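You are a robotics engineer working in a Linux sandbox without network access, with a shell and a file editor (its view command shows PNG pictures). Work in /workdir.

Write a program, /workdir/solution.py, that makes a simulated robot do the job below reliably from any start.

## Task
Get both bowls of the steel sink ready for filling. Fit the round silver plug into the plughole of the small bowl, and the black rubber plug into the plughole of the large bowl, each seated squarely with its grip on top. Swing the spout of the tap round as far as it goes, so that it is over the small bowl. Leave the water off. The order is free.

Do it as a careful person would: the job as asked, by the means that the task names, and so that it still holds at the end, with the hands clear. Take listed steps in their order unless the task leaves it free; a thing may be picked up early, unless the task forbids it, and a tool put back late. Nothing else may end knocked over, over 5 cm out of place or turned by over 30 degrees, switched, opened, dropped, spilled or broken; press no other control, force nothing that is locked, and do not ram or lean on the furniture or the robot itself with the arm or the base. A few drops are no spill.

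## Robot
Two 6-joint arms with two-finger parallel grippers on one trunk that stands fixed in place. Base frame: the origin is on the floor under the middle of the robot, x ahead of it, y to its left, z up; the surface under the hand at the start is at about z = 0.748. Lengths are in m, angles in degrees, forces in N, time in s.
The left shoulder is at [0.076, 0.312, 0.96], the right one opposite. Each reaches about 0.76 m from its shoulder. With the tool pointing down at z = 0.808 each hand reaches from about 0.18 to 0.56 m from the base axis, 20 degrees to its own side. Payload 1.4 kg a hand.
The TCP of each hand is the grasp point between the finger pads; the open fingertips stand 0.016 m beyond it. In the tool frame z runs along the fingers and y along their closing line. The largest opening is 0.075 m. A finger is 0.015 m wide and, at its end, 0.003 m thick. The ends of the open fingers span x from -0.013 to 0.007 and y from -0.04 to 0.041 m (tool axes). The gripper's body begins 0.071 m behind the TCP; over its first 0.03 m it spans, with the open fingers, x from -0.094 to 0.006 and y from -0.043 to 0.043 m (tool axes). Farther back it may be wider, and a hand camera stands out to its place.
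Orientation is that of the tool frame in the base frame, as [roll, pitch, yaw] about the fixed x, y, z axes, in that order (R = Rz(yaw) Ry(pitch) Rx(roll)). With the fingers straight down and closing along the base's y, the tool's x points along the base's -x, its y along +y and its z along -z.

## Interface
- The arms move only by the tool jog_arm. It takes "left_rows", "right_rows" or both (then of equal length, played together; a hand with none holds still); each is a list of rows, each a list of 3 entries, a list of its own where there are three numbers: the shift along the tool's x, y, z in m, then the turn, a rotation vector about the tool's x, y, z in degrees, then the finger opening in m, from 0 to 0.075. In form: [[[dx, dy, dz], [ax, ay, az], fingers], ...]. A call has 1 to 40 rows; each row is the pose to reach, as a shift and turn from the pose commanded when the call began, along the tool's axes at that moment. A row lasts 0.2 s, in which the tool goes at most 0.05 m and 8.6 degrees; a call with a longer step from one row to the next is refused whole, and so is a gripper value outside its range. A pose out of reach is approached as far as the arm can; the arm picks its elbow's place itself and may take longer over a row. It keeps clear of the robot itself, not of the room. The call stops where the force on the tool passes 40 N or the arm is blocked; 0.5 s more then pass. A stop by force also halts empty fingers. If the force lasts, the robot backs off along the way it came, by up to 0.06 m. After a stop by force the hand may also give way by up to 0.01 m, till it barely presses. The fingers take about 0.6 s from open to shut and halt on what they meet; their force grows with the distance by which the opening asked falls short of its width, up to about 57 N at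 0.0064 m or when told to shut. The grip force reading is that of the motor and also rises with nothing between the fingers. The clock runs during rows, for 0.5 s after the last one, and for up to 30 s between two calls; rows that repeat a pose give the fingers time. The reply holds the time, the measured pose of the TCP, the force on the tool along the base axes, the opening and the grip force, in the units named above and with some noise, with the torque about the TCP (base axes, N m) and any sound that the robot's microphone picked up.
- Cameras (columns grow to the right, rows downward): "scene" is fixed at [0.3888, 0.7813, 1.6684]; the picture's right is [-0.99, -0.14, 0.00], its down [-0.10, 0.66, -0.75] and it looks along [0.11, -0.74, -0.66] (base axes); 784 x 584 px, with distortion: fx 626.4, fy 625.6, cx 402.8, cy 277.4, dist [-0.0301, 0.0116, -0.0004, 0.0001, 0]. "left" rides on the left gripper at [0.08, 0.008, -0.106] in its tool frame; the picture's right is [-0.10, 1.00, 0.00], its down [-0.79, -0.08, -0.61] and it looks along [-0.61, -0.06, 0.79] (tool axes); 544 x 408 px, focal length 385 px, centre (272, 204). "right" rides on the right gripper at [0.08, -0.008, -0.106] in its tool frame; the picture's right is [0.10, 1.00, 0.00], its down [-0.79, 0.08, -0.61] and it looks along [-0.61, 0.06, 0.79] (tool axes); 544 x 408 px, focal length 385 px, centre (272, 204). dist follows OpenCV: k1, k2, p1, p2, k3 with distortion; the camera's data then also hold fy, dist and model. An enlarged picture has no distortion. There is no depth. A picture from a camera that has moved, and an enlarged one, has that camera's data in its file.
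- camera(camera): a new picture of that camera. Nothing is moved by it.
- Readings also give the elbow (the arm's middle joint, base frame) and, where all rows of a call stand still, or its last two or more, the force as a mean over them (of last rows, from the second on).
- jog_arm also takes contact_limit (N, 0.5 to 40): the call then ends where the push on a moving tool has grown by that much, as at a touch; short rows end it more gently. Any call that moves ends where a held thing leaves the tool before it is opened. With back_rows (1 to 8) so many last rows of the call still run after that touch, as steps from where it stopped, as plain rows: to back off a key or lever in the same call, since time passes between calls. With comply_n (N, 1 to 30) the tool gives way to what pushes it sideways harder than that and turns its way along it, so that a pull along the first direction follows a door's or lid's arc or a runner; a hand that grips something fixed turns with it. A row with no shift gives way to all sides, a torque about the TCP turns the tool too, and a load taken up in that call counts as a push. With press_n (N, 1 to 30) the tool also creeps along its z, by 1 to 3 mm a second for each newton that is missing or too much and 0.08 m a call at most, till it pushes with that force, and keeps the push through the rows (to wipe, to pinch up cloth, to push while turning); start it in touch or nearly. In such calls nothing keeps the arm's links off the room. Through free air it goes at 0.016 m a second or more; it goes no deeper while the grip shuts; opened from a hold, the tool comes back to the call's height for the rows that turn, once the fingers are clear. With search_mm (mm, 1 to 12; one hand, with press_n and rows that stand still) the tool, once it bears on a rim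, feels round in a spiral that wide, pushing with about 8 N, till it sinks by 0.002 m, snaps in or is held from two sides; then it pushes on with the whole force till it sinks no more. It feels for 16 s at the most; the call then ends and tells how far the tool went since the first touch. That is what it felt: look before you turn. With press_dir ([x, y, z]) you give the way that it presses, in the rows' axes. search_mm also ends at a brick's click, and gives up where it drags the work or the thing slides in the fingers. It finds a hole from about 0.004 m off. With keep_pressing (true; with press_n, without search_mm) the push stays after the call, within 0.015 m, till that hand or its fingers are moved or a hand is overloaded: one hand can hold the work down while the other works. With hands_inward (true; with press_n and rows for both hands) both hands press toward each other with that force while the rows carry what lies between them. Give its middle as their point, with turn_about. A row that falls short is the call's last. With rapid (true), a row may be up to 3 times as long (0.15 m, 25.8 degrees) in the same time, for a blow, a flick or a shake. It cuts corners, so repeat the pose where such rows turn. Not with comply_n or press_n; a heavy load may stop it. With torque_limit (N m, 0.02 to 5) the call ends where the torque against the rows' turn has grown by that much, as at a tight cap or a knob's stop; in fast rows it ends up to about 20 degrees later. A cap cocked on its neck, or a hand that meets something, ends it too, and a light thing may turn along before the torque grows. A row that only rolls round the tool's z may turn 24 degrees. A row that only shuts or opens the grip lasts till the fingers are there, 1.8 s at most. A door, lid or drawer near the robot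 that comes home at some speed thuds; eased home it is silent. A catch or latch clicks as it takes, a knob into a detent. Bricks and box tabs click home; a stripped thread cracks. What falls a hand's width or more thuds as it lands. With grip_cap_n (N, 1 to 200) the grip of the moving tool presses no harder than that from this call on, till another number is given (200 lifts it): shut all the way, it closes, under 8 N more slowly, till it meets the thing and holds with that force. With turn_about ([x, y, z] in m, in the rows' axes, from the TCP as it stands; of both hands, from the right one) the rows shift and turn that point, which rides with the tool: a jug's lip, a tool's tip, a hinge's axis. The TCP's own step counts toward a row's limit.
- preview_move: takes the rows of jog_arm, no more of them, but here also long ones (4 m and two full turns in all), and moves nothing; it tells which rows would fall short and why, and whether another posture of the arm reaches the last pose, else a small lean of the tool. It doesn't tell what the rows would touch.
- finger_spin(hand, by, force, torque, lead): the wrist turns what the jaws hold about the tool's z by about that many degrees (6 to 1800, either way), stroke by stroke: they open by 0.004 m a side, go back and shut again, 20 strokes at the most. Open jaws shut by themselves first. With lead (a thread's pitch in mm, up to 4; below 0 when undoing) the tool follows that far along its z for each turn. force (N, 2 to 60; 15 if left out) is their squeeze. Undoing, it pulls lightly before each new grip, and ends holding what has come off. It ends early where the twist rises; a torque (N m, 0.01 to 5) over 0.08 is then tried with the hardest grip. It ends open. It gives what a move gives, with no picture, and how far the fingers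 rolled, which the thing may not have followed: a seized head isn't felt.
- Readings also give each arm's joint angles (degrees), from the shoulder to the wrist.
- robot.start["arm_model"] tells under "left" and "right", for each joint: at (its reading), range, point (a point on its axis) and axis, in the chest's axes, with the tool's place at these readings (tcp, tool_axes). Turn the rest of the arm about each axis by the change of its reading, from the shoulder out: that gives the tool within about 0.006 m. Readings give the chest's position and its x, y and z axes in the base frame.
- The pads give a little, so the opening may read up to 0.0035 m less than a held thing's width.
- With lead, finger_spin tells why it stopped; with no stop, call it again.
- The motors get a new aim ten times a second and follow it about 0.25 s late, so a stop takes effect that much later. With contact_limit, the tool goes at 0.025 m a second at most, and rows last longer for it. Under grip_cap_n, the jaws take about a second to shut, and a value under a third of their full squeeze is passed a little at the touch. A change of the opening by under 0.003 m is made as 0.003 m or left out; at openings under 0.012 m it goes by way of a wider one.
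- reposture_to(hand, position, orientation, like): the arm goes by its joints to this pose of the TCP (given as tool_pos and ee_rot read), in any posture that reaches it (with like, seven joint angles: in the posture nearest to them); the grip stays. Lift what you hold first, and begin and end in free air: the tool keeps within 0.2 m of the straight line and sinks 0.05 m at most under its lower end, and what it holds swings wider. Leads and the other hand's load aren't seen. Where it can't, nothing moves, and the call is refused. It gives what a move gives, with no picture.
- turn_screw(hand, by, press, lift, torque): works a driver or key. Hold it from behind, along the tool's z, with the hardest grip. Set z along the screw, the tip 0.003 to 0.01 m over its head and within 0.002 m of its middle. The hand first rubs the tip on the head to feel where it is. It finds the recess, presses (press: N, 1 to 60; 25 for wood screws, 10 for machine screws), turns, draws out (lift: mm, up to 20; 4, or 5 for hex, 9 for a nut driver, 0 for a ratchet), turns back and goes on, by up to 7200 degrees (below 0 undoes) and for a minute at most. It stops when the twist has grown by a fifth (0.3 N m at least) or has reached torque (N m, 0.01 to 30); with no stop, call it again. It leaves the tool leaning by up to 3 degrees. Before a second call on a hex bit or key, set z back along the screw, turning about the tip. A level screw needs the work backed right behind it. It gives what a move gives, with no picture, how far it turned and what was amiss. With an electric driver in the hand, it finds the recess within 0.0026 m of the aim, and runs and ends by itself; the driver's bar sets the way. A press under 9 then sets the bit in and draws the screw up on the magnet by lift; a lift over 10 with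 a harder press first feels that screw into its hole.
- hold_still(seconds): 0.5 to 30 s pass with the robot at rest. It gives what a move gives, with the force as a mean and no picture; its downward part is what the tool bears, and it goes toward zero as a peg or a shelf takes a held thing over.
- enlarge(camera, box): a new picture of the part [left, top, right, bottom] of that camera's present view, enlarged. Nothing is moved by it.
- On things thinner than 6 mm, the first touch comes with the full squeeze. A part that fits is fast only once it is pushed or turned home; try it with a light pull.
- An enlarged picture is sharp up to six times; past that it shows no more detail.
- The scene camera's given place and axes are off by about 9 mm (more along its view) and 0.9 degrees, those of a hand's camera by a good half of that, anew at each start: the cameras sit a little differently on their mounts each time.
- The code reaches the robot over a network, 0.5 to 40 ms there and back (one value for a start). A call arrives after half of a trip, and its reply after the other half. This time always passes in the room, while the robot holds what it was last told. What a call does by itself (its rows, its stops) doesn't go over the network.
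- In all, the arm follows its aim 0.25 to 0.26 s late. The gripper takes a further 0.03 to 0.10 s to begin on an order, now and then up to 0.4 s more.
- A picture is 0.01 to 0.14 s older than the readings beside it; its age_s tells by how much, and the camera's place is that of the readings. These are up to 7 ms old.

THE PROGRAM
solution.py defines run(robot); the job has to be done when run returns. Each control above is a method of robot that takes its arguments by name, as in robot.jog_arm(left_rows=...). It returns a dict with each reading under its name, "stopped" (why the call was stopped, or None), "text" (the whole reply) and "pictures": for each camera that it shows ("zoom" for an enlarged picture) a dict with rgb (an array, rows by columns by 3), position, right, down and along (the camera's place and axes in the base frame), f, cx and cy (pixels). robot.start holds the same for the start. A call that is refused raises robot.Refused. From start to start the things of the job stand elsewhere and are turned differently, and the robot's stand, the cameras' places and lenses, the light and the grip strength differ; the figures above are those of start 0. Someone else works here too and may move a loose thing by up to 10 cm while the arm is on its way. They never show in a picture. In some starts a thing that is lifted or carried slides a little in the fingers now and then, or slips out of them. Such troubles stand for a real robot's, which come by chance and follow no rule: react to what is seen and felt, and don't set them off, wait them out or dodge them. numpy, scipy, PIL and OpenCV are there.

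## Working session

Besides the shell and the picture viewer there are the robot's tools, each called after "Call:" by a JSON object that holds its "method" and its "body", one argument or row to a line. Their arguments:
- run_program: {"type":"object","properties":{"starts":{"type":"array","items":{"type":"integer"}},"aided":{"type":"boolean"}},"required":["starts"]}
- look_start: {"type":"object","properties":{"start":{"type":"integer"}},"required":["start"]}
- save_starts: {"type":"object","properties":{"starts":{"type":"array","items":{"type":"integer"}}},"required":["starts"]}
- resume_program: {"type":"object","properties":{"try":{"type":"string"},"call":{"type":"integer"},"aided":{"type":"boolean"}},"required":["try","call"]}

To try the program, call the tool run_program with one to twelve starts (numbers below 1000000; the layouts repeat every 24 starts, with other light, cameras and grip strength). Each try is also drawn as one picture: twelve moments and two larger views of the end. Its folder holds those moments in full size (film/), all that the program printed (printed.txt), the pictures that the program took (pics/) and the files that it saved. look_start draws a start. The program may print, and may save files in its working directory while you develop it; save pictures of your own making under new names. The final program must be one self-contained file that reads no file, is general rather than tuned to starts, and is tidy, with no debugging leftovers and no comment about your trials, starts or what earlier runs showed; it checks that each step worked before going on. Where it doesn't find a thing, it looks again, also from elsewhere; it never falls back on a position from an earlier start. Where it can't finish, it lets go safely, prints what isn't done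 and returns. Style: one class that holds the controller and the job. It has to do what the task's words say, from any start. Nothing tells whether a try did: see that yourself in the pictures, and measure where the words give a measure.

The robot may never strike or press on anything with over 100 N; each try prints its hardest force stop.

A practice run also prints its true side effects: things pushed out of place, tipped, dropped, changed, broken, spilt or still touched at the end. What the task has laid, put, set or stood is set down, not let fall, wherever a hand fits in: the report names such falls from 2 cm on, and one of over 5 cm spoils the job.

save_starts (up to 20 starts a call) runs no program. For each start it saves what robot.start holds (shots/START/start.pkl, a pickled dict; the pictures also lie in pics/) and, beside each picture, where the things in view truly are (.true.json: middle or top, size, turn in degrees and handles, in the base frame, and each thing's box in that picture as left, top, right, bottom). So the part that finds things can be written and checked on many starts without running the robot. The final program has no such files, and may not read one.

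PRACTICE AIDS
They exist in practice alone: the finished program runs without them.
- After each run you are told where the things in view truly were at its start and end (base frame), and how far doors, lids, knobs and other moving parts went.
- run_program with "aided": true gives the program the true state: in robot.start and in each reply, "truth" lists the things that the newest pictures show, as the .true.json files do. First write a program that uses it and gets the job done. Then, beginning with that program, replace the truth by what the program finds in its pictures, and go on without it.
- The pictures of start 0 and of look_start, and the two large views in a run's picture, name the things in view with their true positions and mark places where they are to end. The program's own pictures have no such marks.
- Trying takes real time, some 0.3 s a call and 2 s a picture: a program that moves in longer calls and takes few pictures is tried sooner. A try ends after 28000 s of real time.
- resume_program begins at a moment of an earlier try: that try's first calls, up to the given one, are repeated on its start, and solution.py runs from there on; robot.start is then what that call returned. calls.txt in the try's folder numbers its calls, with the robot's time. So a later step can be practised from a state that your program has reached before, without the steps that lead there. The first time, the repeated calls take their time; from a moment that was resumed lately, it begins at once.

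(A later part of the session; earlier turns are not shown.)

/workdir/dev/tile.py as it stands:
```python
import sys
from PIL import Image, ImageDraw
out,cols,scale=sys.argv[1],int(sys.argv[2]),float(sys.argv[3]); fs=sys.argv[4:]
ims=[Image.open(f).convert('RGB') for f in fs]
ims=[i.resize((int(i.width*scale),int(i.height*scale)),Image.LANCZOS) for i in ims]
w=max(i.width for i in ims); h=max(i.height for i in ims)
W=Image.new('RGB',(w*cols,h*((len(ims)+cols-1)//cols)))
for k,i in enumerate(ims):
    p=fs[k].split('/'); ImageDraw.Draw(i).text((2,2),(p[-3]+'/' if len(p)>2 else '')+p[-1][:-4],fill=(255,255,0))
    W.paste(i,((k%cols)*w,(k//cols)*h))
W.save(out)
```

Call:
{"method": "run_program", "body": {
  "starts": [24,25,26,27,28,29,30,31,32,33,34,35]
}}

```text
start 24: the program ran to its end; ended at 570 s after 366 calls; force stops 0; side effects: none; picture: runs/016_start24/film.png
truly, at the start (base frame, m): plug middle [0.491, 0.348, 0.919], turned -136.0 degrees; small bowl plughole top [0.555, 0.1, 0.748], turned -90.0 degrees; large bowl plug middle [0.712, -0.34, 0.776], turned -140.0 degrees; large bowl plughole top [0.585, -0.305, 0.748], turned -90.0 degrees; tap spout middle [0.664, -0.143, 1.017], turned to 50.0 degrees (shut 0.0, open 115.0); pot scraper middle [0.683, -0.184, 0.815], turned -90.0 degrees; mixer tap lever middle [0.787, -0.094, 1.009], turned to -0.0 degrees (shut 0.0, open 28.0); dish liquid bottle middle [0.28, -0.655, 0.852], turned -100.0 degrees
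truly, at the end (base frame, m): plug middle [0.549, 0.082, 0.761], turned -171.0 degrees; small bowl plughole top [0.555, 0.1, 0.748], turned -90.0 degrees; large bowl plug middle [0.584, -0.306, 0.776], turned -103.0 degrees; large bowl plughole top [0.585, -0.305, 0.748], turned -90.0 degrees; tap spout middle [0.685, 0.006, 1.017], turned to 115.0 degrees (shut 0.0, open 115.0); garden spray trigger middle [0.065, -0.657, 1.018], turned to -0.0 degrees (shut 0.0, open 20.0); dish liquid bottle middle [0.28, -0.655, 0.852], turned -100.0 degrees; garden spray bottle middle [0.096, -0.666, 0.918], turned -105.0 degrees; lemon cleaner bottle middle [0.243, -0.796, 0.893], turned -10.0 degrees
truly, parts that move: tap spout turns from 0 (shut) to 115 (open) degrees: 50 at the start, 50 to 115 on the way, 115 at the end; mixer tap lever turns from 0 (shut) to 28 (open) degrees: -0 at the start, -0 to -0 on the way, -0 at the end; garden spray trigger turns from 0 (shut) to 20 (open) degrees: -0 at the start, -0 to -0 on the way, -0 at the end
silver plug: the left hand does not get to its place
silver plug: the left hand does not get to its place
silver plug: the left hand does not get to its place
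silver plug: the left hand does not get to its place
silver plug: the left hand does not get to its place
silver plug: the left hand does not get to its place
silver plug: it is not between the fingers
silver plug: it is not between the fingers
silver plug: it is not between the fingers
silver plug: it is not between the fingers
silver plug: it is not between the fingers
silver plug: it is not between the fingers
silver plug: it is not between the fingers
silver plug: it is not between the fingers
silver plug: it is not between the fingers
silver plug: it is not between the fingers
silver plug: the left hand does not get to its place
silver plug: the left hand does not get to its place
Not done: the silver plug is not in its plughole
END [(np.False_, '[4.1,11.2,-12.0]'), (np.True_, '[-1.3,-1.8,-2.5]')] True 139.0 pics 89 t 570.4

start 25: the program ran to its end; ended at 37 s after 14 calls; force stops 0; side effects: mixer spout was not taken as far as it goes; picture: runs/016_start25/film.png
truly, at the start (base frame, m): plug middle [0.401, 0.302, 0.919], turned 82.0 degrees; small bowl plughole top [0.555, 0.1, 0.748], turned -90.0 degrees; large bowl plug middle [0.693, -0.358, 0.776], turned 67.0 degrees; large bowl plughole top [0.585, -0.305, 0.748], turned -90.0 degrees; tap spout middle [0.664, -0.143, 1.017], turned to 50.0 degrees (shut 0.0, open 115.0); pot scraper middle [0.683, -0.184, 0.815], turned -90.0 degrees; mixer tap lever middle [0.787, -0.094, 1.009], turned to -0.0 degrees (shut 0.0, open 28.0); dish liquid bottle middle [0.28, -0.655, 0.852], turned -100.0 degrees
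truly, at the end (base frame, m): plug middle [0.401, 0.302, 0.919], turned 82.0 degrees; small bowl plughole top [0.555, 0.1, 0.748], turned -90.0 degrees; large bowl plug middle [0.693, -0.358, 0.776], turned 67.0 degrees; large bowl plughole top [0.585, -0.305, 0.748], turned -90.0 degrees; tap spout middle [0.664, -0.143, 1.017], turned to 50.0 degrees (shut 0.0, open 115.0); garden spray trigger middle [0.065, -0.657, 1.018], turned to -0.0 degrees (shut 0.0, open 20.0); dish liquid bottle middle [0.28, -0.655, 0.852], turned -100.0 degrees; garden spray bottle middle [0.096, -0.666, 0.918], turned -105.0 degrees; lemon cleaner bottle middle [0.243, -0.796, 0.893], turned -10.0 degrees
truly, parts that move: tap spout turns from 0 (shut) to 115 (open) degrees: 50 at the start, 50 to 50 on the way, 50 at the end; mixer tap lever turns from 0 (shut) to 28 (open) degrees: -0 at the start, -0 to -0 on the way, -0 at the end; garden spray trigger turns from 0 (shut) to 20 (open) degrees: -0 at the start, -0 to -0 on the way, -0 at the end
sink: it is not to be seen
Not done: the silver plug is not in its plughole; the black plug is not in its plughole; the spout is not at its stop over the small bowl
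END [(False, False), (False, False)] False None pics 4 t 37.3

start 26: the program ran to its end; ended at 287 s after 181 calls; force stops 0; side effects: none; picture: runs/016_start26/film.png
truly, at the start (base frame, m): plug middle [0.609, 0.388, 0.919], turned 31.0 degrees; small bowl plughole top [0.555, 0.1, 0.748], turned -90.0 degrees; large bowl plug middle [0.586, -0.281, 0.776], turned -110.0 degrees; large bowl plughole top [0.585, -0.305, 0.748], turned -90.0 degrees; tap spout middle [0.664, -0.143, 1.017], turned to 50.0 degrees (shut 0.0, open 115.0); pot scraper middle [0.683, -0.184, 0.815], turned -90.0 degrees; mixer tap lever middle [0.787, -0.094, 1.009], turned to -0.0 degrees (shut 0.0, open 28.0); dish liquid bottle middle [0.28, -0.655, 0.852], turned -100.0 degrees
truly, at the end (base frame, m): plug middle [0.553, 0.102, 0.761], turned -21.0 degrees; small bowl plughole top [0.555, 0.1, 0.748], turned -90.0 degrees; large bowl plug middle [0.587, -0.308, 0.776], turned 39.0 degrees; large bowl plughole top [0.585, -0.305, 0.748], turned -90.0 degrees; tap spout middle [0.685, 0.006, 1.017], turned to 115.0 degrees (shut 0.0, open 115.0); garden spray trigger middle [0.065, -0.657, 1.018], turned to -0.0 degrees (shut 0.0, open 20.0); dish liquid bottle middle [0.28, -0.655, 0.852], turned -100.0 degrees; garden spray bottle middle [0.096, -0.666, 0.918], turned -105.0 degrees; lemon cleaner bottle middle [0.243, -0.796, 0.893], turned -10.0 degrees
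truly, parts that move: tap spout turns from 0 (shut) to 115 (open) degrees: 50 at the start, 50 to 115 on the way, 115 at the end; mixer tap lever turns from 0 (shut) to 28 (open) degrees: -0 at the start, -0 to -0 on the way, -0 at the end; garden spray trigger turns from 0 (shut) to 20 (open) degrees: -0 at the start, -0 to -0 on the way, -0 at the end
black plug: the right hand has no clear way
Done.
END [(np.True_, '[-9.1,2.6,-2.5]'), (np.True_, '[-5.5,-15.9,-6.7]')] True 139.0 pics 59 t 286.6

start 27: the program ran to its end; ended at 244 s after 144 calls; force stops 0; side effects: none; picture: runs/016_start27/film.png
truly, at the start (base frame, m): plug middle [0.503, 0.434, 0.919], turned -42.0 degrees; small bowl plughole top [0.605, 0.1, 0.748], turned -90.0 degrees; large bowl plug middle [0.707, -0.275, 0.776], turned -160.0 degrees; large bowl plughole top [0.635, -0.305, 0.748], turned -90.0 degrees; tap spout middle [0.714, -0.143, 1.017], turned to 50.0 degrees (shut 0.0, open 115.0); dish liquid bottle middle [0.33, -0.655, 0.852], turned -100.0 degrees; garden spray bottle middle [0.146, -0.666, 0.918], turned -105.0 degrees; pot scraper middle [0.733, -0.184, 0.815], turned -90.0 degrees
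truly, at the end (base frame, m): plug middle [0.605, 0.101, 0.761], turned -82.0 degrees; small bowl plughole top [0.605, 0.1, 0.748], turned -90.0 degrees; large bowl plug middle [0.635, -0.303, 0.776], turned 168.0 degrees; large bowl plughole top [0.635, -0.305, 0.748], turned -90.0 degrees; tap spout middle [0.735, 0.006, 1.017], turned to 115.0 degrees (shut 0.0, open 115.0); garden spray trigger middle [0.115, -0.657, 1.018], turned to -0.0 degrees (shut 0.0, open 20.0); garden spray bottle middle [0.146, -0.666, 0.918], turned -105.0 degrees; dish liquid bottle middle [0.33, -0.655, 0.852], turned -100.0 degrees; lemon cleaner bottle middle [0.293, -0.796, 0.893], turned -10.0 degrees
truly, parts that move: tap spout turns from 0 (shut) to 115 (open) degrees: 50 at the start, 50 to 115 on the way, 115 at the end; mixer tap lever turns from 0 (shut) to 28 (open) degrees: -0 at the start, -0 to -0 on the way, -0 at the end; garden spray trigger turns from 0 (shut) to 20 (open) degrees: -0 at the start, -0 to -0 on the way, -0 at the end
Done.
END [(np.True_, '[-2.5,-1.8,-2.7]'), (np.True_, '[2.3,4.6,-3.7]')] True 138.0 pics 35 t 243.5

start 28: the program ran to its end; ended at 267 s after 163 calls; force stops 0; side effects: none; picture: runs/016_start28/film.png
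truly, at the start (base frame, m): plug middle [0.53, 0.426, 0.919], turned 135.0 degrees; small bowl plughole top [0.605, 0.15, 0.748], turned -90.0 degrees; large bowl plug middle [0.682, -0.301, 0.776], turned -63.0 degrees; large bowl plughole top [0.635, -0.255, 0.748], turned -90.0 degrees; tap spout middle [0.714, -0.093, 1.017], turned to 50.0 degrees (shut 0.0, open 115.0); dish liquid bottle middle [0.33, -0.605, 0.852], turned -100.0 degrees; garden spray bottle middle [0.146, -0.616, 0.918], turned -105.0 degrees; garden spray trigger middle [0.115, -0.607, 1.018], turned to -0.0 degrees (shut 0.0, open 20.0); lemon cleaner bottle middle [0.293, -0.746, 0.893], turned -10.0 degrees
truly, at the end (base frame, m): plug middle [0.606, 0.153, 0.761], turned 81.0 degrees; small bowl plughole top [0.605, 0.15, 0.748], turned -90.0 degrees; large bowl plug middle [0.632, -0.255, 0.776], turned -18.0 degrees; large bowl plughole top [0.635, -0.255, 0.748], turned -90.0 degrees; tap spout middle [0.735, 0.056, 1.017], turned to 115.0 degrees (shut 0.0, open 115.0); garden spray trigger middle [0.115, -0.607, 1.018], turned to -0.0 degrees (shut 0.0, open 20.0); garden spray bottle middle [0.146, -0.616, 0.918], turned -105.0 degrees; dish liquid bottle middle [0.33, -0.605, 0.852], turned -100.0 degrees; lemon cleaner bottle middle [0.293, -0.746, 0.893], turned -10.0 degrees
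truly, parts that move: tap spout turns from 0 (shut) to 115 (open) degrees: 50 at the start, 50 to 115 on the way, 115 at the end; garden spray trigger turns from 0 (shut) to 20 (open) degrees: -0 at the start, -0 to -0 on the way, -0 at the end; mixer tap lever turns from 0 (shut) to 28 (open) degrees: -0 at the start, -0 to -0 on the way, -0 at the end
Done.
END [(np.True_, '[1.4,5.4,1.4]'), (np.True_, '[-0.7,10.2,-11.1]')] True 139.0 pics 41 t 266.6

start 29: the program ran to its end; ended at 263 s after 173 calls; force stops 0; side effects: none; picture: runs/016_start29/film.png
truly, at the start (base frame, m): plug middle [0.491, 0.317, 0.919], turned 156.0 degrees; small bowl plughole top [0.555, 0.05, 0.748], turned -90.0 degrees; large bowl plug middle [0.596, -0.329, 0.776], turned 146.0 degrees; large bowl plughole top [0.585, -0.355, 0.748], turned -90.0 degrees; tap spout middle [0.664, -0.193, 1.017], turned to 50.0 degrees (shut 0.0, open 115.0); pot scraper middle [0.683, -0.234, 0.815], turned -90.0 degrees; mixer tap lever middle [0.787, -0.144, 1.009], turned to -0.0 degrees (shut 0.0, open 28.0)
truly, at the end (base frame, m): plug middle [0.551, 0.052, 0.761], turned 106.0 degrees; small bowl plughole top [0.555, 0.05, 0.748], turned -90.0 degrees; large bowl plug middle [0.584, -0.355, 0.776], turned 142.0 degrees; large bowl plughole top [0.585, -0.355, 0.748], turned -90.0 degrees; tap spout middle [0.685, -0.044, 1.017], turned to 115.0 degrees (shut 0.0, open 115.0); garden spray trigger middle [0.065, -0.707, 1.018], turned to -0.0 degrees (shut 0.0, open 20.0); dish liquid bottle middle [0.28, -0.705, 0.852], turned -100.0 degrees; garden spray bottle middle [0.096, -0.716, 0.918], turned -105.0 degrees
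truly, parts that move: tap spout turns from 0 (shut) to 115 (open) degrees: 50 at the start, 50 to 115 on the way, 115 at the end; mixer tap lever turns from 0 (shut) to 28 (open) degrees: -0 at the start, -0 to -0 on the way, -0 at the end; garden spray trigger turns from 0 (shut) to 20 (open) degrees: -0 at the start, -0 to -0 on the way, -0 at the end
Done.
END [(np.True_, '[-9.7,-1.9,-2.9]'), (np.True_, '[1.7,-5.4,-8.9]')] True 139.0 pics 49 t 262.8

start 30: the program ran to its end; ended at 237 s after 154 calls; force stops 0; side effects: none; picture: runs/016_start30/film.png
truly, at the start (base frame, m): plug middle [0.55, 0.333, 0.919], turned 173.0 degrees; small bowl plughole top [0.555, 0.15, 0.748], turned -90.0 degrees; large bowl plug middle [0.636, -0.272, 0.776], turned 126.0 degrees; large bowl plughole top [0.585, -0.255, 0.748], turned -90.0 degrees; tap spout middle [0.664, -0.093, 1.017], turned to 50.0 degrees (shut 0.0, open 115.0); pot scraper middle [0.683, -0.134, 0.815], turned -90.0 degrees; dish liquid bottle middle [0.28, -0.605, 0.852], turned -100.0 degrees; mixer tap lever middle [0.787, -0.044, 1.009], turned to -0.0 degrees (shut 0.0, open 28.0)
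truly, at the end (base frame, m): plug middle [0.554, 0.152, 0.761], turned 134.0 degrees; small bowl plughole top [0.555, 0.15, 0.748], turned -90.0 degrees; large bowl plug middle [0.587, -0.255, 0.776], turned 128.0 degrees; large bowl plughole top [0.585, -0.255, 0.748], turned -90.0 degrees; tap spout middle [0.685, 0.056, 1.017], turned to 115.0 degrees (shut 0.0, open 115.0); garden spray trigger middle [0.065, -0.607, 1.018], turned to -0.0 degrees (shut 0.0, open 20.0); dish liquid bottle middle [0.28, -0.605, 0.852], turned -100.0 degrees; garden spray bottle middle [0.096, -0.616, 0.918], turned -105.0 degrees; lemon cleaner bottle middle [0.243, -0.746, 0.893], turned -10.0 degrees
truly, parts that move: tap spout turns from 0 (shut) to 115 (open) degrees: 50 at the start, 50 to 115 on the way, 115 at the end; mixer tap lever turns from 0 (shut) to 28 (open) degrees: -0 at the start, -0 to -0 on the way, -0 at the end; garden spray trigger turns from 0 (shut) to 20 (open) degrees: -0 at the start, -0 to -0 on the way, -0 at the end
Done.
END [(np.True_, '[-2.3,4.9,-1.3]'), (np.True_, '[1.9,4.8,-9.9]')] True 139.0 pics 42 t 237.5

start 31: the program ran to its end; ended at 795 s after 613 calls; force stops 0; side effects: none; picture: runs/016_start31/film.png
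truly, at the start (base frame, m): plug middle [0.529, 0.34, 0.919], turned 70.0 degrees; small bowl plughole top [0.555, 0.1, 0.748], turned -90.0 degrees; large bowl plug middle [0.646, -0.333, 0.776], turned -178.0 degrees; large bowl plughole top [0.585, -0.305, 0.748], turned -90.0 degrees; tap spout middle [0.664, -0.143, 1.017], turned to 50.0 degrees (shut 0.0, open 115.0); pot scraper middle [0.683, -0.184, 0.815], turned -90.0 degrees; mixer tap lever middle [0.787, -0.094, 1.009], turned to -0.0 degrees (shut 0.0, open 28.0); dish liquid bottle middle [0.28, -0.655, 0.852], turned -100.0 degrees
truly, at the end (base frame, m): plug middle [0.553, 0.103, 0.761], turned 69.0 degrees; small bowl plughole top [0.555, 0.1, 0.748], turned -90.0 degrees; large bowl plug middle [0.583, -0.307, 0.776], turned -180.0 degrees; large bowl plughole top [0.585, -0.305, 0.748], turned -90.0 degrees; tap spout middle [0.685, 0.006, 1.017], turned to 115.0 degrees (shut 0.0, open 115.0); dish liquid bottle middle [0.28, -0.655, 0.852], turned -100.0 degrees; garden spray bottle middle [0.096, -0.666, 0.918], turned -105.0 degrees
truly, parts that move: tap spout turns from 0 (shut) to 115 (open) degrees: 50 at the start, 50 to 115 on the way, 115 at the end; mixer tap lever turns from 0 (shut) to 28 (open) degrees: -0 at the start, -0 to -0 on the way, -0 at the end
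silver plug: the left hand has no clear way
silver plug: it is not between the fingers
Not done: the silver plug is not in its plughole
END [(np.False_, '[16.8,31.0,14.7]'), (np.True_, '[1.6,-2.9,-9.2]')] True 140.0 pics 183 t 794.9

start 32: the program ran to its end; ended at 232 s after 147 calls; force stops 0; side effects: none; picture: runs/016_start32/film.png
truly, at the start (base frame, m): plug middle [0.48, 0.425, 0.919], turned -13.0 degrees; small bowl plughole top [0.555, 0.0, 0.748], turned -90.0 degrees; large bowl plug middle [0.625, -0.381, 0.776], turned 96.0 degrees; large bowl plughole top [0.585, -0.405, 0.748], turned -90.0 degrees; tap spout middle [0.664, -0.243, 1.017], turned to 50.0 degrees (shut 0.0, open 115.0); garden spray trigger middle [0.065, -0.757, 1.018], turned to -0.0 degrees (shut 0.0, open 20.0); dish liquid bottle middle [0.28, -0.755, 0.852], turned -100.0 degrees; garden spray bottle middle [0.096, -0.766, 0.918], turned -105.0 degrees; lemon cleaner bottle middle [0.243, -0.896, 0.893], turned -10.0 degrees
truly, at the end (base frame, m): plug middle [0.553, 0.003, 0.761], turned -69.0 degrees; small bowl plughole top [0.555, 0.0, 0.748], turned -90.0 degrees; large bowl plug middle [0.582, -0.405, 0.776], turned 79.0 degrees; large bowl plughole top [0.585, -0.405, 0.748], turned -90.0 degrees; tap spout middle [0.685, -0.094, 1.017], turned to 115.0 degrees (shut 0.0, open 115.0); garden spray trigger middle [0.065, -0.757, 1.018], turned to -0.0 degrees (shut 0.0, open 20.0); dish liquid bottle middle [0.28, -0.755, 0.852], turned -100.0 degrees
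truly, parts that move: tap spout turns from 0 (shut) to 115 (open) degrees: 50 at the start, 50 to 115 on the way, 115 at the end; garden spray trigger turns from 0 (shut) to 20 (open) degrees: -0 at the start, -0 to -0 on the way, -0 at the end; mixer tap lever turns from 0 (shut) to 28 (open) degrees: -0 at the start, -0 to -0 on the way, -0 at the end
Done.
END [(np.True_, '[-4.2,5.8,-3.4]'), (np.True_, '[-3.5,4.0,1.7]')] True 139.0 pics 39 t 231.7

start 33: the program ran to its end; ended at 246 s after 150 calls; force stops 0; side effects: none; picture: runs/016_start33/film.png
truly, at the start (base frame, m): plug middle [0.423, 0.442, 0.919], turned -91.0 degrees; small bowl plughole top [0.555, 0.2, 0.748], turned -90.0 degrees; large bowl plug middle [0.647, -0.178, 0.776], turned 9.0 degrees; large bowl plughole top [0.585, -0.205, 0.748], turned -90.0 degrees; tap spout middle [0.664, -0.043, 1.017], turned to 50.0 degrees (shut 0.0, open 115.0); pot scraper middle [0.683, -0.084, 0.815], turned -90.0 degrees; dish liquid bottle middle [0.28, -0.555, 0.852], turned -100.0 degrees; mixer tap lever middle [0.787, 0.006, 1.009], turned to -0.0 degrees (shut 0.0, open 28.0)
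truly, at the end (base frame, m): plug middle [0.553, 0.199, 0.761], turned -90.0 degrees; small bowl plughole top [0.555, 0.2, 0.748], turned -90.0 degrees; large bowl plug middle [0.582, -0.206, 0.776], turned 22.0 degrees; large bowl plughole top [0.585, -0.205, 0.748], turned -90.0 degrees; tap spout middle [0.685, 0.106, 1.017], turned to 115.0 degrees (shut 0.0, open 115.0); garden spray trigger middle [0.065, -0.557, 1.018], turned to -0.0 degrees (shut 0.0, open 20.0); dish liquid bottle middle [0.28, -0.555, 0.852], turned -100.0 degrees; garden spray bottle middle [0.096, -0.566, 0.918], turned -105.0 degrees; lemon cleaner bottle middle [0.243, -0.696, 0.893], turned -10.0 degrees
truly, parts that move: tap spout turns from 0 (shut) to 115 (open) degrees: 50 at the start, 50 to 115 on the way, 115 at the end; mixer tap lever turns from 0 (shut) to 28 (open) degrees: -0 at the start, -0 to -0 on the way, -0 at the end; garden spray trigger turns from 0 (shut) to 20 (open) degrees: -0 at the start, -0 to -0 on the way, -0 at the end
Done.
END [(np.True_, '[-7.5,-1.0,1.0]'), (np.True_, '[-1.4,2.4,-8.1]')] True 140.0 pics 39 t 246.2

start 34: the program ran to its end; ended at 269 s after 169 calls; force stops 0; side effects: none; picture: runs/016_start34/film.png
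truly, at the start (base frame, m): plug middle [0.474, 0.344, 0.919], turned -43.0 degrees; small bowl plughole top [0.605, 0.15, 0.748], turned -90.0 degrees; large bowl plug middle [0.665, -0.283, 0.776], turned -108.0 degrees; large bowl plughole top [0.635, -0.255, 0.748], turned -90.0 degrees; tap spout middle [0.714, -0.093, 1.017], turned to 50.0 degrees (shut 0.0, open 115.0); garden spray bottle middle [0.146, -0.616, 0.918], turned -105.0 degrees; garden spray trigger middle [0.115, -0.607, 1.018], turned to -0.0 degrees (shut 0.0, open 20.0)
truly, at the end (base frame, m): plug middle [0.602, 0.152, 0.761], turned -75.0 degrees; small bowl plughole top [0.605, 0.15, 0.748], turned -90.0 degrees; large bowl plug middle [0.633, -0.255, 0.776], turned -84.0 degrees; large bowl plughole top [0.635, -0.255, 0.748], turned -90.0 degrees; tap spout middle [0.735, 0.056, 1.017], turned to 115.0 degrees (shut 0.0, open 115.0); garden spray trigger middle [0.115, -0.607, 1.018], turned to -0.0 degrees (shut 0.0, open 20.0); garden spray bottle middle [0.146, -0.616, 0.918], turned -105.0 degrees; dish liquid bottle middle [0.33, -0.605, 0.852], turned -100.0 degrees
truly, parts that move: tap spout turns from 0 (shut) to 115 (open) degrees: 50 at the start, 50 to 115 on the way, 115 at the end; garden spray trigger turns from 0 (shut) to 20 (open) degrees: -0 at the start, -0 to -0 on the way, -0 at the end; mixer tap lever turns from 0 (shut) to 28 (open) degrees: -0 at the start, -0 to -0 on the way, -0 at the end
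Done.
END [(np.True_, '[-3.4,1.4,-4.2]'), (np.True_, '[-6.4,-8.9,-7.1]')] True 140.0 pics 41 t 269.4

start 35: the program ran to its end; ended at 360 s after 239 calls; force stops 0; side effects: none; picture: runs/016_start35/film.png
truly, at the start (base frame, m): plug middle [0.503, 0.254, 0.919], turned -85.0 degrees; small bowl plughole top [0.605, 0.05, 0.748], turned -90.0 degrees; large bowl plug middle [0.764, -0.358, 0.776], turned 23.0 degrees; large bowl plughole top [0.635, -0.355, 0.748], turned -90.0 degrees; tap spout middle [0.714, -0.193, 1.017], turned to 50.0 degrees (shut 0.0, open 115.0); pot scraper middle [0.733, -0.234, 0.815], turned -90.0 degrees
truly, at the end (base frame, m): plug middle [0.605, 0.049, 0.761], turned -120.0 degrees; small bowl plughole top [0.605, 0.05, 0.748], turned -90.0 degrees; large bowl plug middle [0.633, -0.353, 0.776], turned -10.0 degrees; large bowl plughole top [0.635, -0.355, 0.748], turned -90.0 degrees; tap spout middle [0.735, -0.044, 1.017], turned to 115.0 degrees (shut 0.0, open 115.0); dish liquid bottle middle [0.33, -0.705, 0.852], turned -100.0 degrees
truly, parts that move: tap spout turns from 0 (shut) to 115 (open) degrees: 50 at the start, 50 to 115 on the way, 115 at the end; mixer tap lever turns from 0 (shut) to 28 (open) degrees: -0 at the start, -0 to -0 on the way, -0 at the end
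Done.
END [(np.True_, '[-1.4,-1.4,-2.4]'), (np.True_, '[9.0,15.2,5.0]')] True 142.0 pics 69 t 360.4
```

```bash
cd /workdir/runs; grep -v jog 016_start24/debug.txt | cut -c1-120 | sed -n 1,90p; echo; grep -v jog 016_start25/debug.txt; grep -h align 016_*/debug.txt | awk '{printf "%s ", $3}'; ls 016_start25/pics; cat 016_start25/pics/*scene*.json | head -c 900
```

```text
   align [81.0,6.8,-110.2] 0.91
   align [72.2,-7.4,-106.9] 0.94
   align [155.8,1113.8,866.1] 0.64
locate_spout
   #1 spout 205.0 0.70
park left
  travel left [-299.7,698.5,302.0][20.0,25.0,0.0]
park right
  travel right [-299.7,-61.5,302.0][-20.0,25.0,0.0]
   #2 plug [-88.5,668.2,171.6] tilt [0.7,0.8] score 0.84
   #3 plug [131.1,-24.2,14.5] tilt [0.9,1.5] score 0.87
take_bearings black plug
  travel right [-109.9,-0.3,245.0][-2.2,9.7,0.0]
sight_plughole black plug
   #4 hole ('[2.7,20.8,-8.4]', '[0.5,2.8,2.1]')
   origin [585.2,-304.2,745.2] twist [0.7,-2.8,2.0] 0.0 True
park left
park right
  travel right [-315.2,-75.8,304.8][-20.0,25.0,0.0]
take_bearings silver plug
  travel left [-148.2,414.9,245.0][-22.9,11.1,0.0]
sight_plughole silver plug
   #5 hole ('[1.1,17.3,-10.3]', '[-1.5,2.4,2.4]')
   origin [581.8,-300.0,743.2] twist [-1.8,-1.7,2.8] 0.0 True
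park left
  travel left [-311.8,680.0,306.8][20.0,25.0,0.0]
park right
fit_plug silver plug
pick_up silver plug
locate_plug silver plug
  travel left [-184.7,654.4,291.9][7.2,14.4,0.0]
sight_plug silver plug  0.16
   bare hole
   #6 plug [-89.1,643.4,157.6] tilt [-2.3,-0.6] score 0.66
   origin [581.8,-300.0,743.2] twist [-1.8,-1.7,2.8] 0.0 True
  travel left [-85.7,632.8,227.6][112.4,-3.9,0.0]
sight_plug silver plug  0.13
   #7 plug [-92.5,649.3,160.1] tilt [3.9,1.0] score 0.87
   origin [581.8,-300.0,743.2] twist [-1.8,-1.7,2.8] 0.0 True
  travel left [-91.0,645.6,213.1][111.5,0.0,0.0]
  settle left [-91.0,645.6,188.1][111.5,0.0,0.0]
sight_plug silver plug  0.02
   #8 plug [-90.1,650.0,160.2] tilt [4.1,1.3] score 0.81
   origin [581.8,-300.0,743.2] twist [-1.8,-1.7,2.8] 0.0 True
  settle left [-88.7,646.3,188.2][111.5,0.0,0.0]
sight_plug silver plug  0.02
   #9 plug [-88.7,650.1,160.4] tilt [4.2,1.2] score 0.81
   origin [581.8,-300.0,743.2] twist [-1.8,-1.7,2.8] 0.0 True
  rise left 0.02
sight_load silver plug
   #10 plug [-91.4,647.6,180.8] tilt [1.5,0.7] score 0.75
   #11 plug [-91.4,647.6,180.8] tilt [1.5,0.7] score 0.75
   load [-2.5,0.6,26.2] [-0.2,-1.1] True
stand_on silver plug 
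  travel left [-30.2,402.6,46.2][83.4,-0.2,-1.1]
sight_load silver plug
   #12 plug [-29.5,407.8,14.8] tilt [-1.3,0.7] score 0.74
   #13 plug [-26.5,426.1,-7.5] tilt [2.0,-3.1] score 0.79
   load [-21.9,-0.3,50.4] [-2.9,-3.1] True
  settle left [-35.3,386.1,63.4][83.4,-2.9,-3.1]
press_down left [-35.3,386.1,51.4][83.4,-2.9,-3.1]
sight_load silver plug
   #14 plug [-28.1,405.7,-20.6] tilt [-1.3,4.9] score 0.75
   #15 plug [-28.1,405.7,-20.6] tilt [-1.3,4.9] score 0.75
   load [-22.6,-0.8,55.1] [1.5,-1.4] True
sight_flange silver plug 
   #16 flange [2.8,-3.0,1.1] z -20.6 score 0.46
  rise left 0.02
  travel left [-36.0,381.0,74.4][83.4,1.5,-1.4]
sight_load silver plug
   #17 plug [-33.0,407.6,14.4] tilt [0.1,-0.9] score 0.74
   #18 plug [-37.7,399.5,30.2] tilt [1.7,0.3] score 0.73
   load [-24.3,-1.5,57.3] [0.7,-1.2] True
  settle left [-36.8,380.1,68.9][83.4,0.7,-1.2]
press_down left [-36.8,380.1,56.9][83.4,0.7,-1.2]
sight_load silver plug
   #19 plug [-34.2,402.8,0.4] tilt [-1.5,3.1] score 0.77
   #20 plug [-34.1,403.0,-0.3] tilt [-1.6,2.4] score 0.75
   load [-22.0,-0.9,53.3] [3.4,1.1] True
sight_flange silver plug 
   #21 flange [-5.7,-6.9,2.1] z 0.4 score 0.47
  rise left 0.02
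  travel left [-31.5,380.9,71.9][83.4,3.4,1.1]
sight_load silver plug
   #22 plug [-26.3,407.2,19.9] tilt [1.1,-2.8] score 0.75
   #23 plug [-30.4,385.8,44.3] tilt [2.5,-0.2] score 0.79
   load [-4.0,0.3,31.4] [3.6,-1.5] True
  settle left [-29.9,400.1,43.1][83.4,3.6,-1.5]
!! settle the left hand does not get to its place
!! stand_on the left hand does not get to its place

   align [79.2,14.7,-108.0] 0.89
   align [66.0,-2.5,-100.0] 0.92
   align [-85.3,856.7,1069.0] 0.47
locate_spout
   #1 spout 213.0 0.31
park left
  travel left [-289.4,602.0,302.0][20.0,25.0,0.0]
park right
  travel right [-289.4,-158.0,302.0][-20.0,25.0,0.0]
   #2 spout 214.0 0.28
  travel left [-161.6,268.2,416.9][-19.5,44.7,0.0]
park left
  travel left [-289.4,602.0,302.0][20.0,25.0,0.0]
   #3 spout 214.0 0.42
  travel right [-173.0,114.9,420.9][17.7,41.7,0.0]
park right
  travel right [-289.4,-158.0,302.0][-20.0,25.0,0.0]
   #4 spout 226.0 0.33
!! locate_spout it is not to be seen
0.91 0.94 0.64 0.89 0.92 0.47 0.90 0.95 0.74 0.91 0.95 0.60 0.93 0.92 0.80 0.92 0.93 0.70 0.95 0.96 0.76 0.93 0.97 0.70 0.94 0.89 0.76 0.92 0.91 0.82 0.91 0.95 0.75 0.93 0.96 0.76 000_left.json
000_left.png
000_right.json
000_right.png
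000_scene.json
000_scene.png
001_zoom.json
001_zoom.png
005_zoom.json
005_zoom.png
011_left.json
011_left.png
018_right.json
018_right.png
{"position": [0.4741, 0.6347, 1.8261], "right": [-0.9987, -0.0509, 0.0], "down": [-0.0407, 0.798, -0.6013], "along": [0.0306, -0.6005, -0.799], "f": 676.0, "cx": 402.8, "cy": 277.4, "fy": 675.2, "dist": [-0.0301, 0.0116, -0.0004, 0.0001, 0], "model": "radial", "age_s": 0.054}
```

View /workdir/runs/016_start25/film.png

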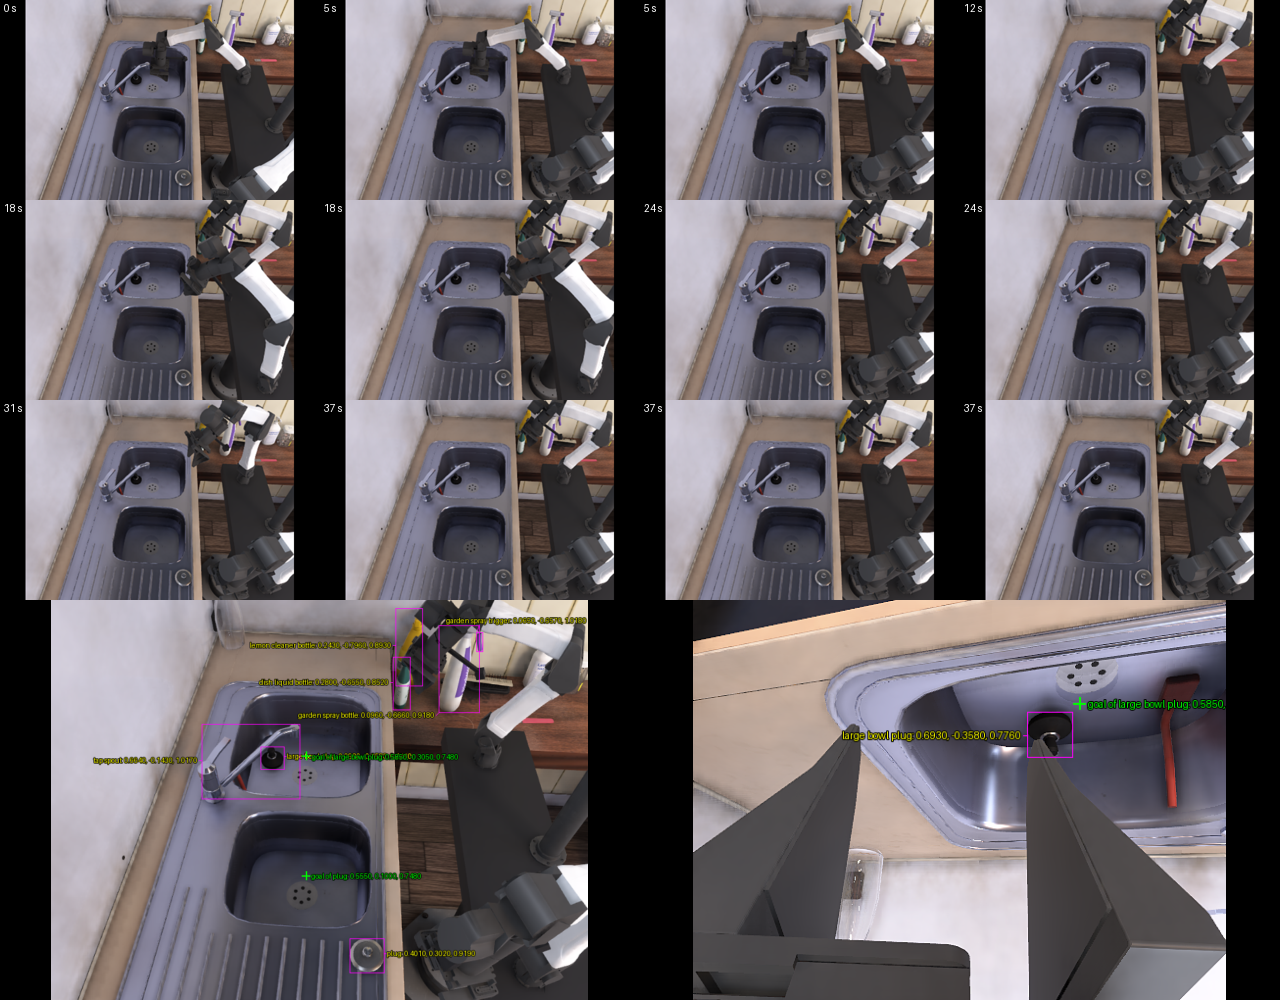

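```bash
cd /workdir/runs; python ../dev/tile.py /tmp/t.png 3 1 016_start24/dbg_0{11,12,13,15,18,23}.jpg;  grep -v jog 016_start31/debug.txt | grep -v origin| cut -c1-100 | sed -n 24,120p
```

```text
  travel left [-317.3,689.6,301.6][20.0,25.0,0.0]
park right
fit_plug silver plug
pick_up silver plug
locate_plug silver plug
  travel left [-154.8,643.2,291.4][3.4,16.1,0.0]
sight_plug silver plug  0.16
   bare hole
   #6 plug [-54.4,648.1,152.5] tilt [2.1,0.8] score 0.69
  travel left [-53.7,658.7,222.4][-103.6,-6.8,0.0]
sight_plug silver plug  0.13
   #7 plug [-64.0,652.2,158.2] tilt [6.3,-5.1] score 0.88
  travel left [-63.3,656.1,211.2][-99.8,0.0,0.0]
  settle left [-63.3,656.1,186.2][-99.8,0.0,0.0]
sight_plug silver plug  0.02
   #8 plug [-61.6,651.4,156.4] tilt [6.4,-4.9] score 0.84
  settle left [-60.9,655.3,184.4][-99.8,0.0,0.0]
sight_plug silver plug  0.02
   #9 plug [-61.2,649.2,156.5] tilt [6.7,-4.9] score 0.81
  rise left 0.02
sight_load silver plug
   #10 plug [-61.4,649.3,174.5] tilt [0.8,-4.0] score 0.79
   #11 plug [-61.4,649.4,174.5] tilt [0.8,-4.0] score 0.79
   load [-7.2,-0.5,29.5] [3.4,1.4] True
stand_on silver plug 
  travel left [-24.8,412.2,49.0][-127.4,3.4,1.4]
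sight_load silver plug
   #12 plug [-35.9,406.9,15.0] tilt [1.4,-0.1] score 0.83
   #13 plug [-35.9,406.9,15.0] tilt [1.4,-0.1] score 0.83
   load [-8.5,-0.6,31.0] [2.8,1.6] True
  settle left [-24.2,413.1,42.6][-127.4,2.8,1.6]
press_down left [-24.2,413.1,30.6][-127.4,2.8,1.6]
sight_load silver plug
   #14 plug [-30.1,407.3,2.4] tilt [-3.2,-4.5] score 0.80
   #15 plug [-30.9,405.7,2.3] tilt [-0.7,-1.3] score 0.79
   load [-6.8,-1.0,30.9] [8.2,1.7] True
sight_flange silver plug 
   #16 flange [-1.9,1.1,-0.1] z 2.4 score 0.37
let_go silver plug
  rise left 0.008
sight_plug silver plug  0.02
   #17 plug [-29.3,407.2,-3.4] tilt [3.1,-6.9] score 0.84
  rise left 0.035
fit_plug silver plug
pick_up silver plug
  travel left [-29.5,410.3,68.8][-128.4,-1.6,0.0]
sight_plug silver plug  0.13
   #18 plug [-30.2,410.2,-2.3] tilt [2.5,-7.4] score 0.86
  travel left [-27.8,413.4,50.7][-126.8,0.0,0.0]
  settle left [-27.8,413.4,25.7][-126.8,0.0,0.0]
sight_plug silver plug  0.02
   #19 plug [-27.5,407.2,-2.9] tilt [2.6,-7.2] score 0.78
  settle left [-25.1,410.4,25.1][-126.8,0.0,0.0]
sight_plug silver plug  0.02
   #20 plug [-25.9,404.5,-2.4] tilt [2.8,-7.0] score 0.80
  rise left 0.02
sight_load silver plug
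   #21 plug [-28.3,406.6,14.7] tilt [-2.2,-3.2] score 0.80
   #22 plug [-28.2,406.6,14.7] tilt [-2.2,-3.3] score 0.81
   load [-6.6,-0.3,30.3] [3.7,0.4] True
stand_on silver plug 
  travel left [-24.7,411.7,49.8][-127.3,3.7,0.4]
sight_load silver plug
   #23 plug [-32.1,406.0,16.1] tilt [-1.0,-3.1] score 0.85
   #24 plug [-32.1,406.0,16.0] tilt [-0.9,-3.1] score 0.85
   load [-6.2,-0.6,31.7] [7.0,1.1] True
  settle left [-23.9,412.9,42.8][-127.3,7.0,1.1]
press_down left [-23.9,412.9,30.8][-127.3,7.0,1.1]
sight_load silver plug
   #25 plug [-30.2,404.6,0.0] tilt [0.6,-0.5] score 0.80
   #26 plug [-30.2,404.6,-0.0] tilt [0.7,-0.5] score 0.80
   load [-5.8,-0.7,30.7] [6.9,2.1] True
sight_flange silver plug 
   #27 flange [-2.6,4.7,2.2] z -0.0 score 0.45
  rise left 0.02
  travel left [-24.4,413.0,49.8][-127.3,6.9,2.1]
sight_load silver plug
   #28 plug [-28.3,407.4,21.4] tilt [-2.8,-1.6] score 0.86
   #29 plug [-28.3,407.4,21.4] tilt [-2.8,-1.6] score 0.86
   load [-4.2,-0.6,30.0] [9.8,1.1] True
  settle left [-24.2,412.6,40.8][-127.3,9.8,1.1]
press_down left [-24.2,412.6,28.8][-127.3,9.8,1.1]
sight_load silver plug
   #30 plug [-30.0,404.9,-2.1] tilt [-0.0,-0.6] score 0.80
   #31 plug [-30.0,404.9,-2.1] tilt [-0.0,-0.7] score 0.80
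   load [-4.1,-0.9,30.0] [10.1,1.8] True
sight_flange silver plug 
   #32 flange [-0.5,-0.7,0.9] z -2.1 score 0.39
let_go silver plug
  rise left 0.008
sight_plug silver plug  0.02
   #33 plug [-30.3,407.7,-4.9] tilt [3.2,-7.3] score 0.85
  rise left 0.035
fit_plug silver plug
pick_up silver plug
  travel left [-26.8,412.6,66.6][-126.9,-0.2,0.0]
sight_plug silver plug  0.13
```

View /tmp/t.png

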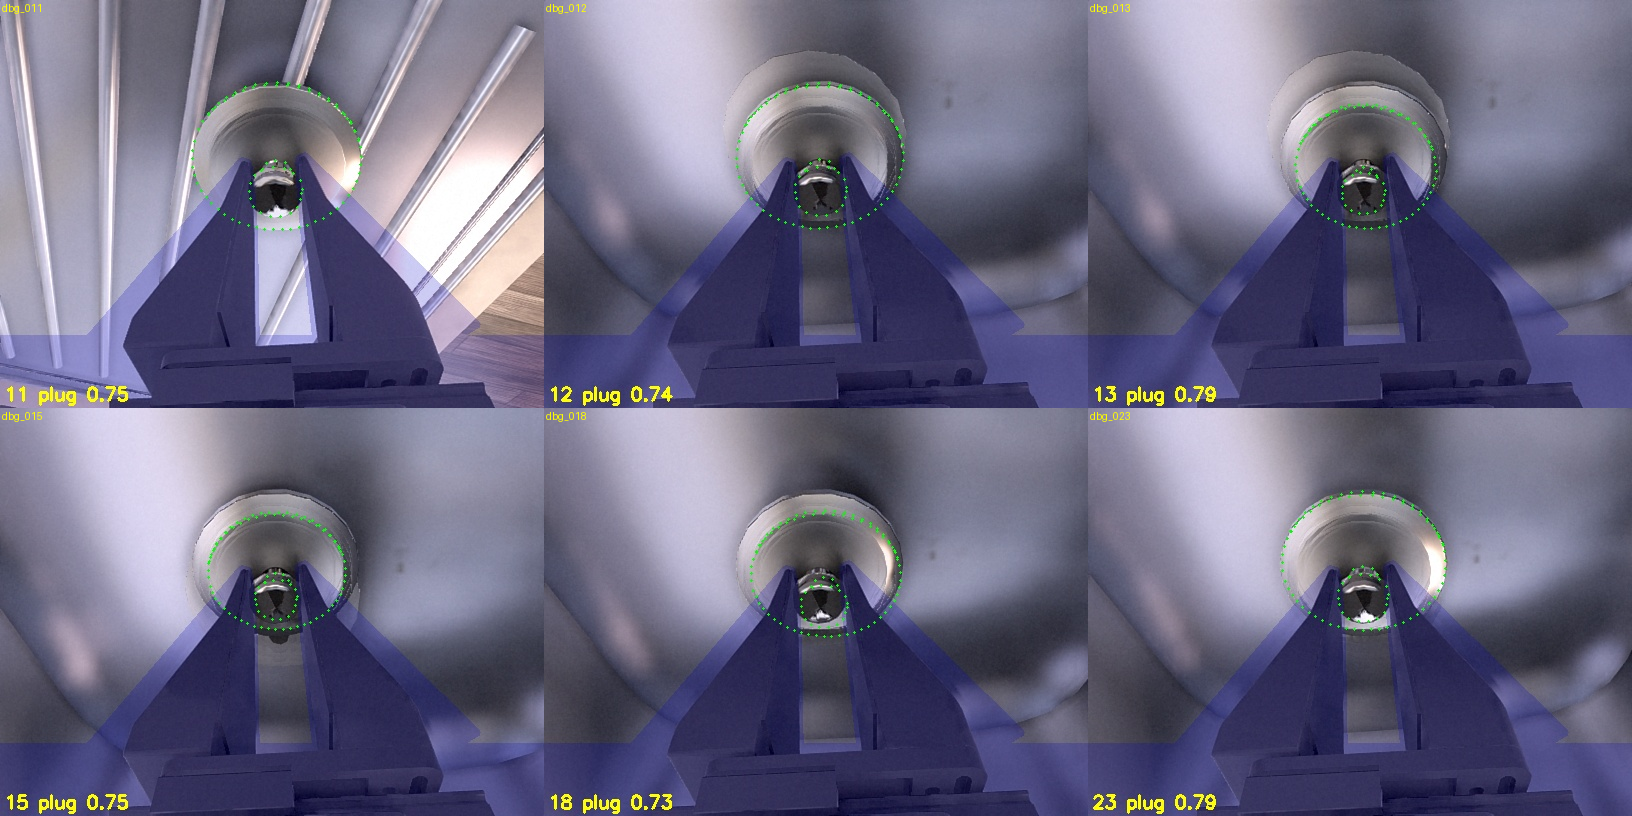

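Call:
{"method": "save_starts", "body": {
  "starts": [25,24,100,101,102,103,104,105,106,107,108,109,110,111,112,113,114,115,116,117]
}}

```text
shots/25: start.pkl, pics/000_scene.true.json, pics/000_right.true.json, pics/000_left.true.json
shots/24: start.pkl, pics/000_scene.true.json, pics/000_right.true.json, pics/000_left.true.json
shots/100: start.pkl, pics/000_scene.true.json, pics/000_right.true.json, pics/000_left.true.json
shots/101: start.pkl, pics/000_scene.true.json, pics/000_right.true.json, pics/000_left.true.json
shots/102: start.pkl, pics/000_scene.true.json, pics/000_right.true.json, pics/000_left.true.json
shots/103: start.pkl, pics/000_scene.true.json, pics/000_right.true.json, pics/000_left.true.json
shots/104: start.pkl, pics/000_scene.true.json, pics/000_right.true.json, pics/000_left.true.json
shots/105: start.pkl, pics/000_scene.true.json, pics/000_right.true.json, pics/000_left.true.json
shots/106: start.pkl, pics/000_scene.true.json, pics/000_right.true.json, pics/000_left.true.json
shots/107: start.pkl, pics/000_scene.true.json, pics/000_right.true.json, pics/000_left.true.json
shots/108: start.pkl, pics/000_scene.true.json, pics/000_right.true.json, pics/000_left.true.json
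shots/109: start.pkl, pics/000_scene.true.json, pics/000_right.true.json, pics/000_left.true.json
shots/110: start.pkl, pics/000_scene.true.json, pics/000_right.true.json, pics/000_left.true.json
shots/111: start.pkl, pics/000_scene.true.json, pics/000_right.true.json, pics/000_left.true.json
shots/112: start.pkl, pics/000_scene.true.json, pics/000_right.true.json, pics/000_left.true.json
shots/113: start.pkl, pics/000_scene.true.json, pics/000_right.true.json, pics/000_left.true.json
shots/114: start.pkl, pics/000_scene.true.json, pics/000_right.true.json, pics/000_left.true.json
shots/115: start.pkl, pics/000_scene.true.json, pics/000_right.true.json, pics/000_left.true.json
shots/116: start.pkl, pics/000_scene.true.json, pics/000_right.true.json, pics/000_left.true.json
shots/117: start.pkl, pics/000_scene.true.json, pics/000_right.true.json, pics/000_left.true.json
```

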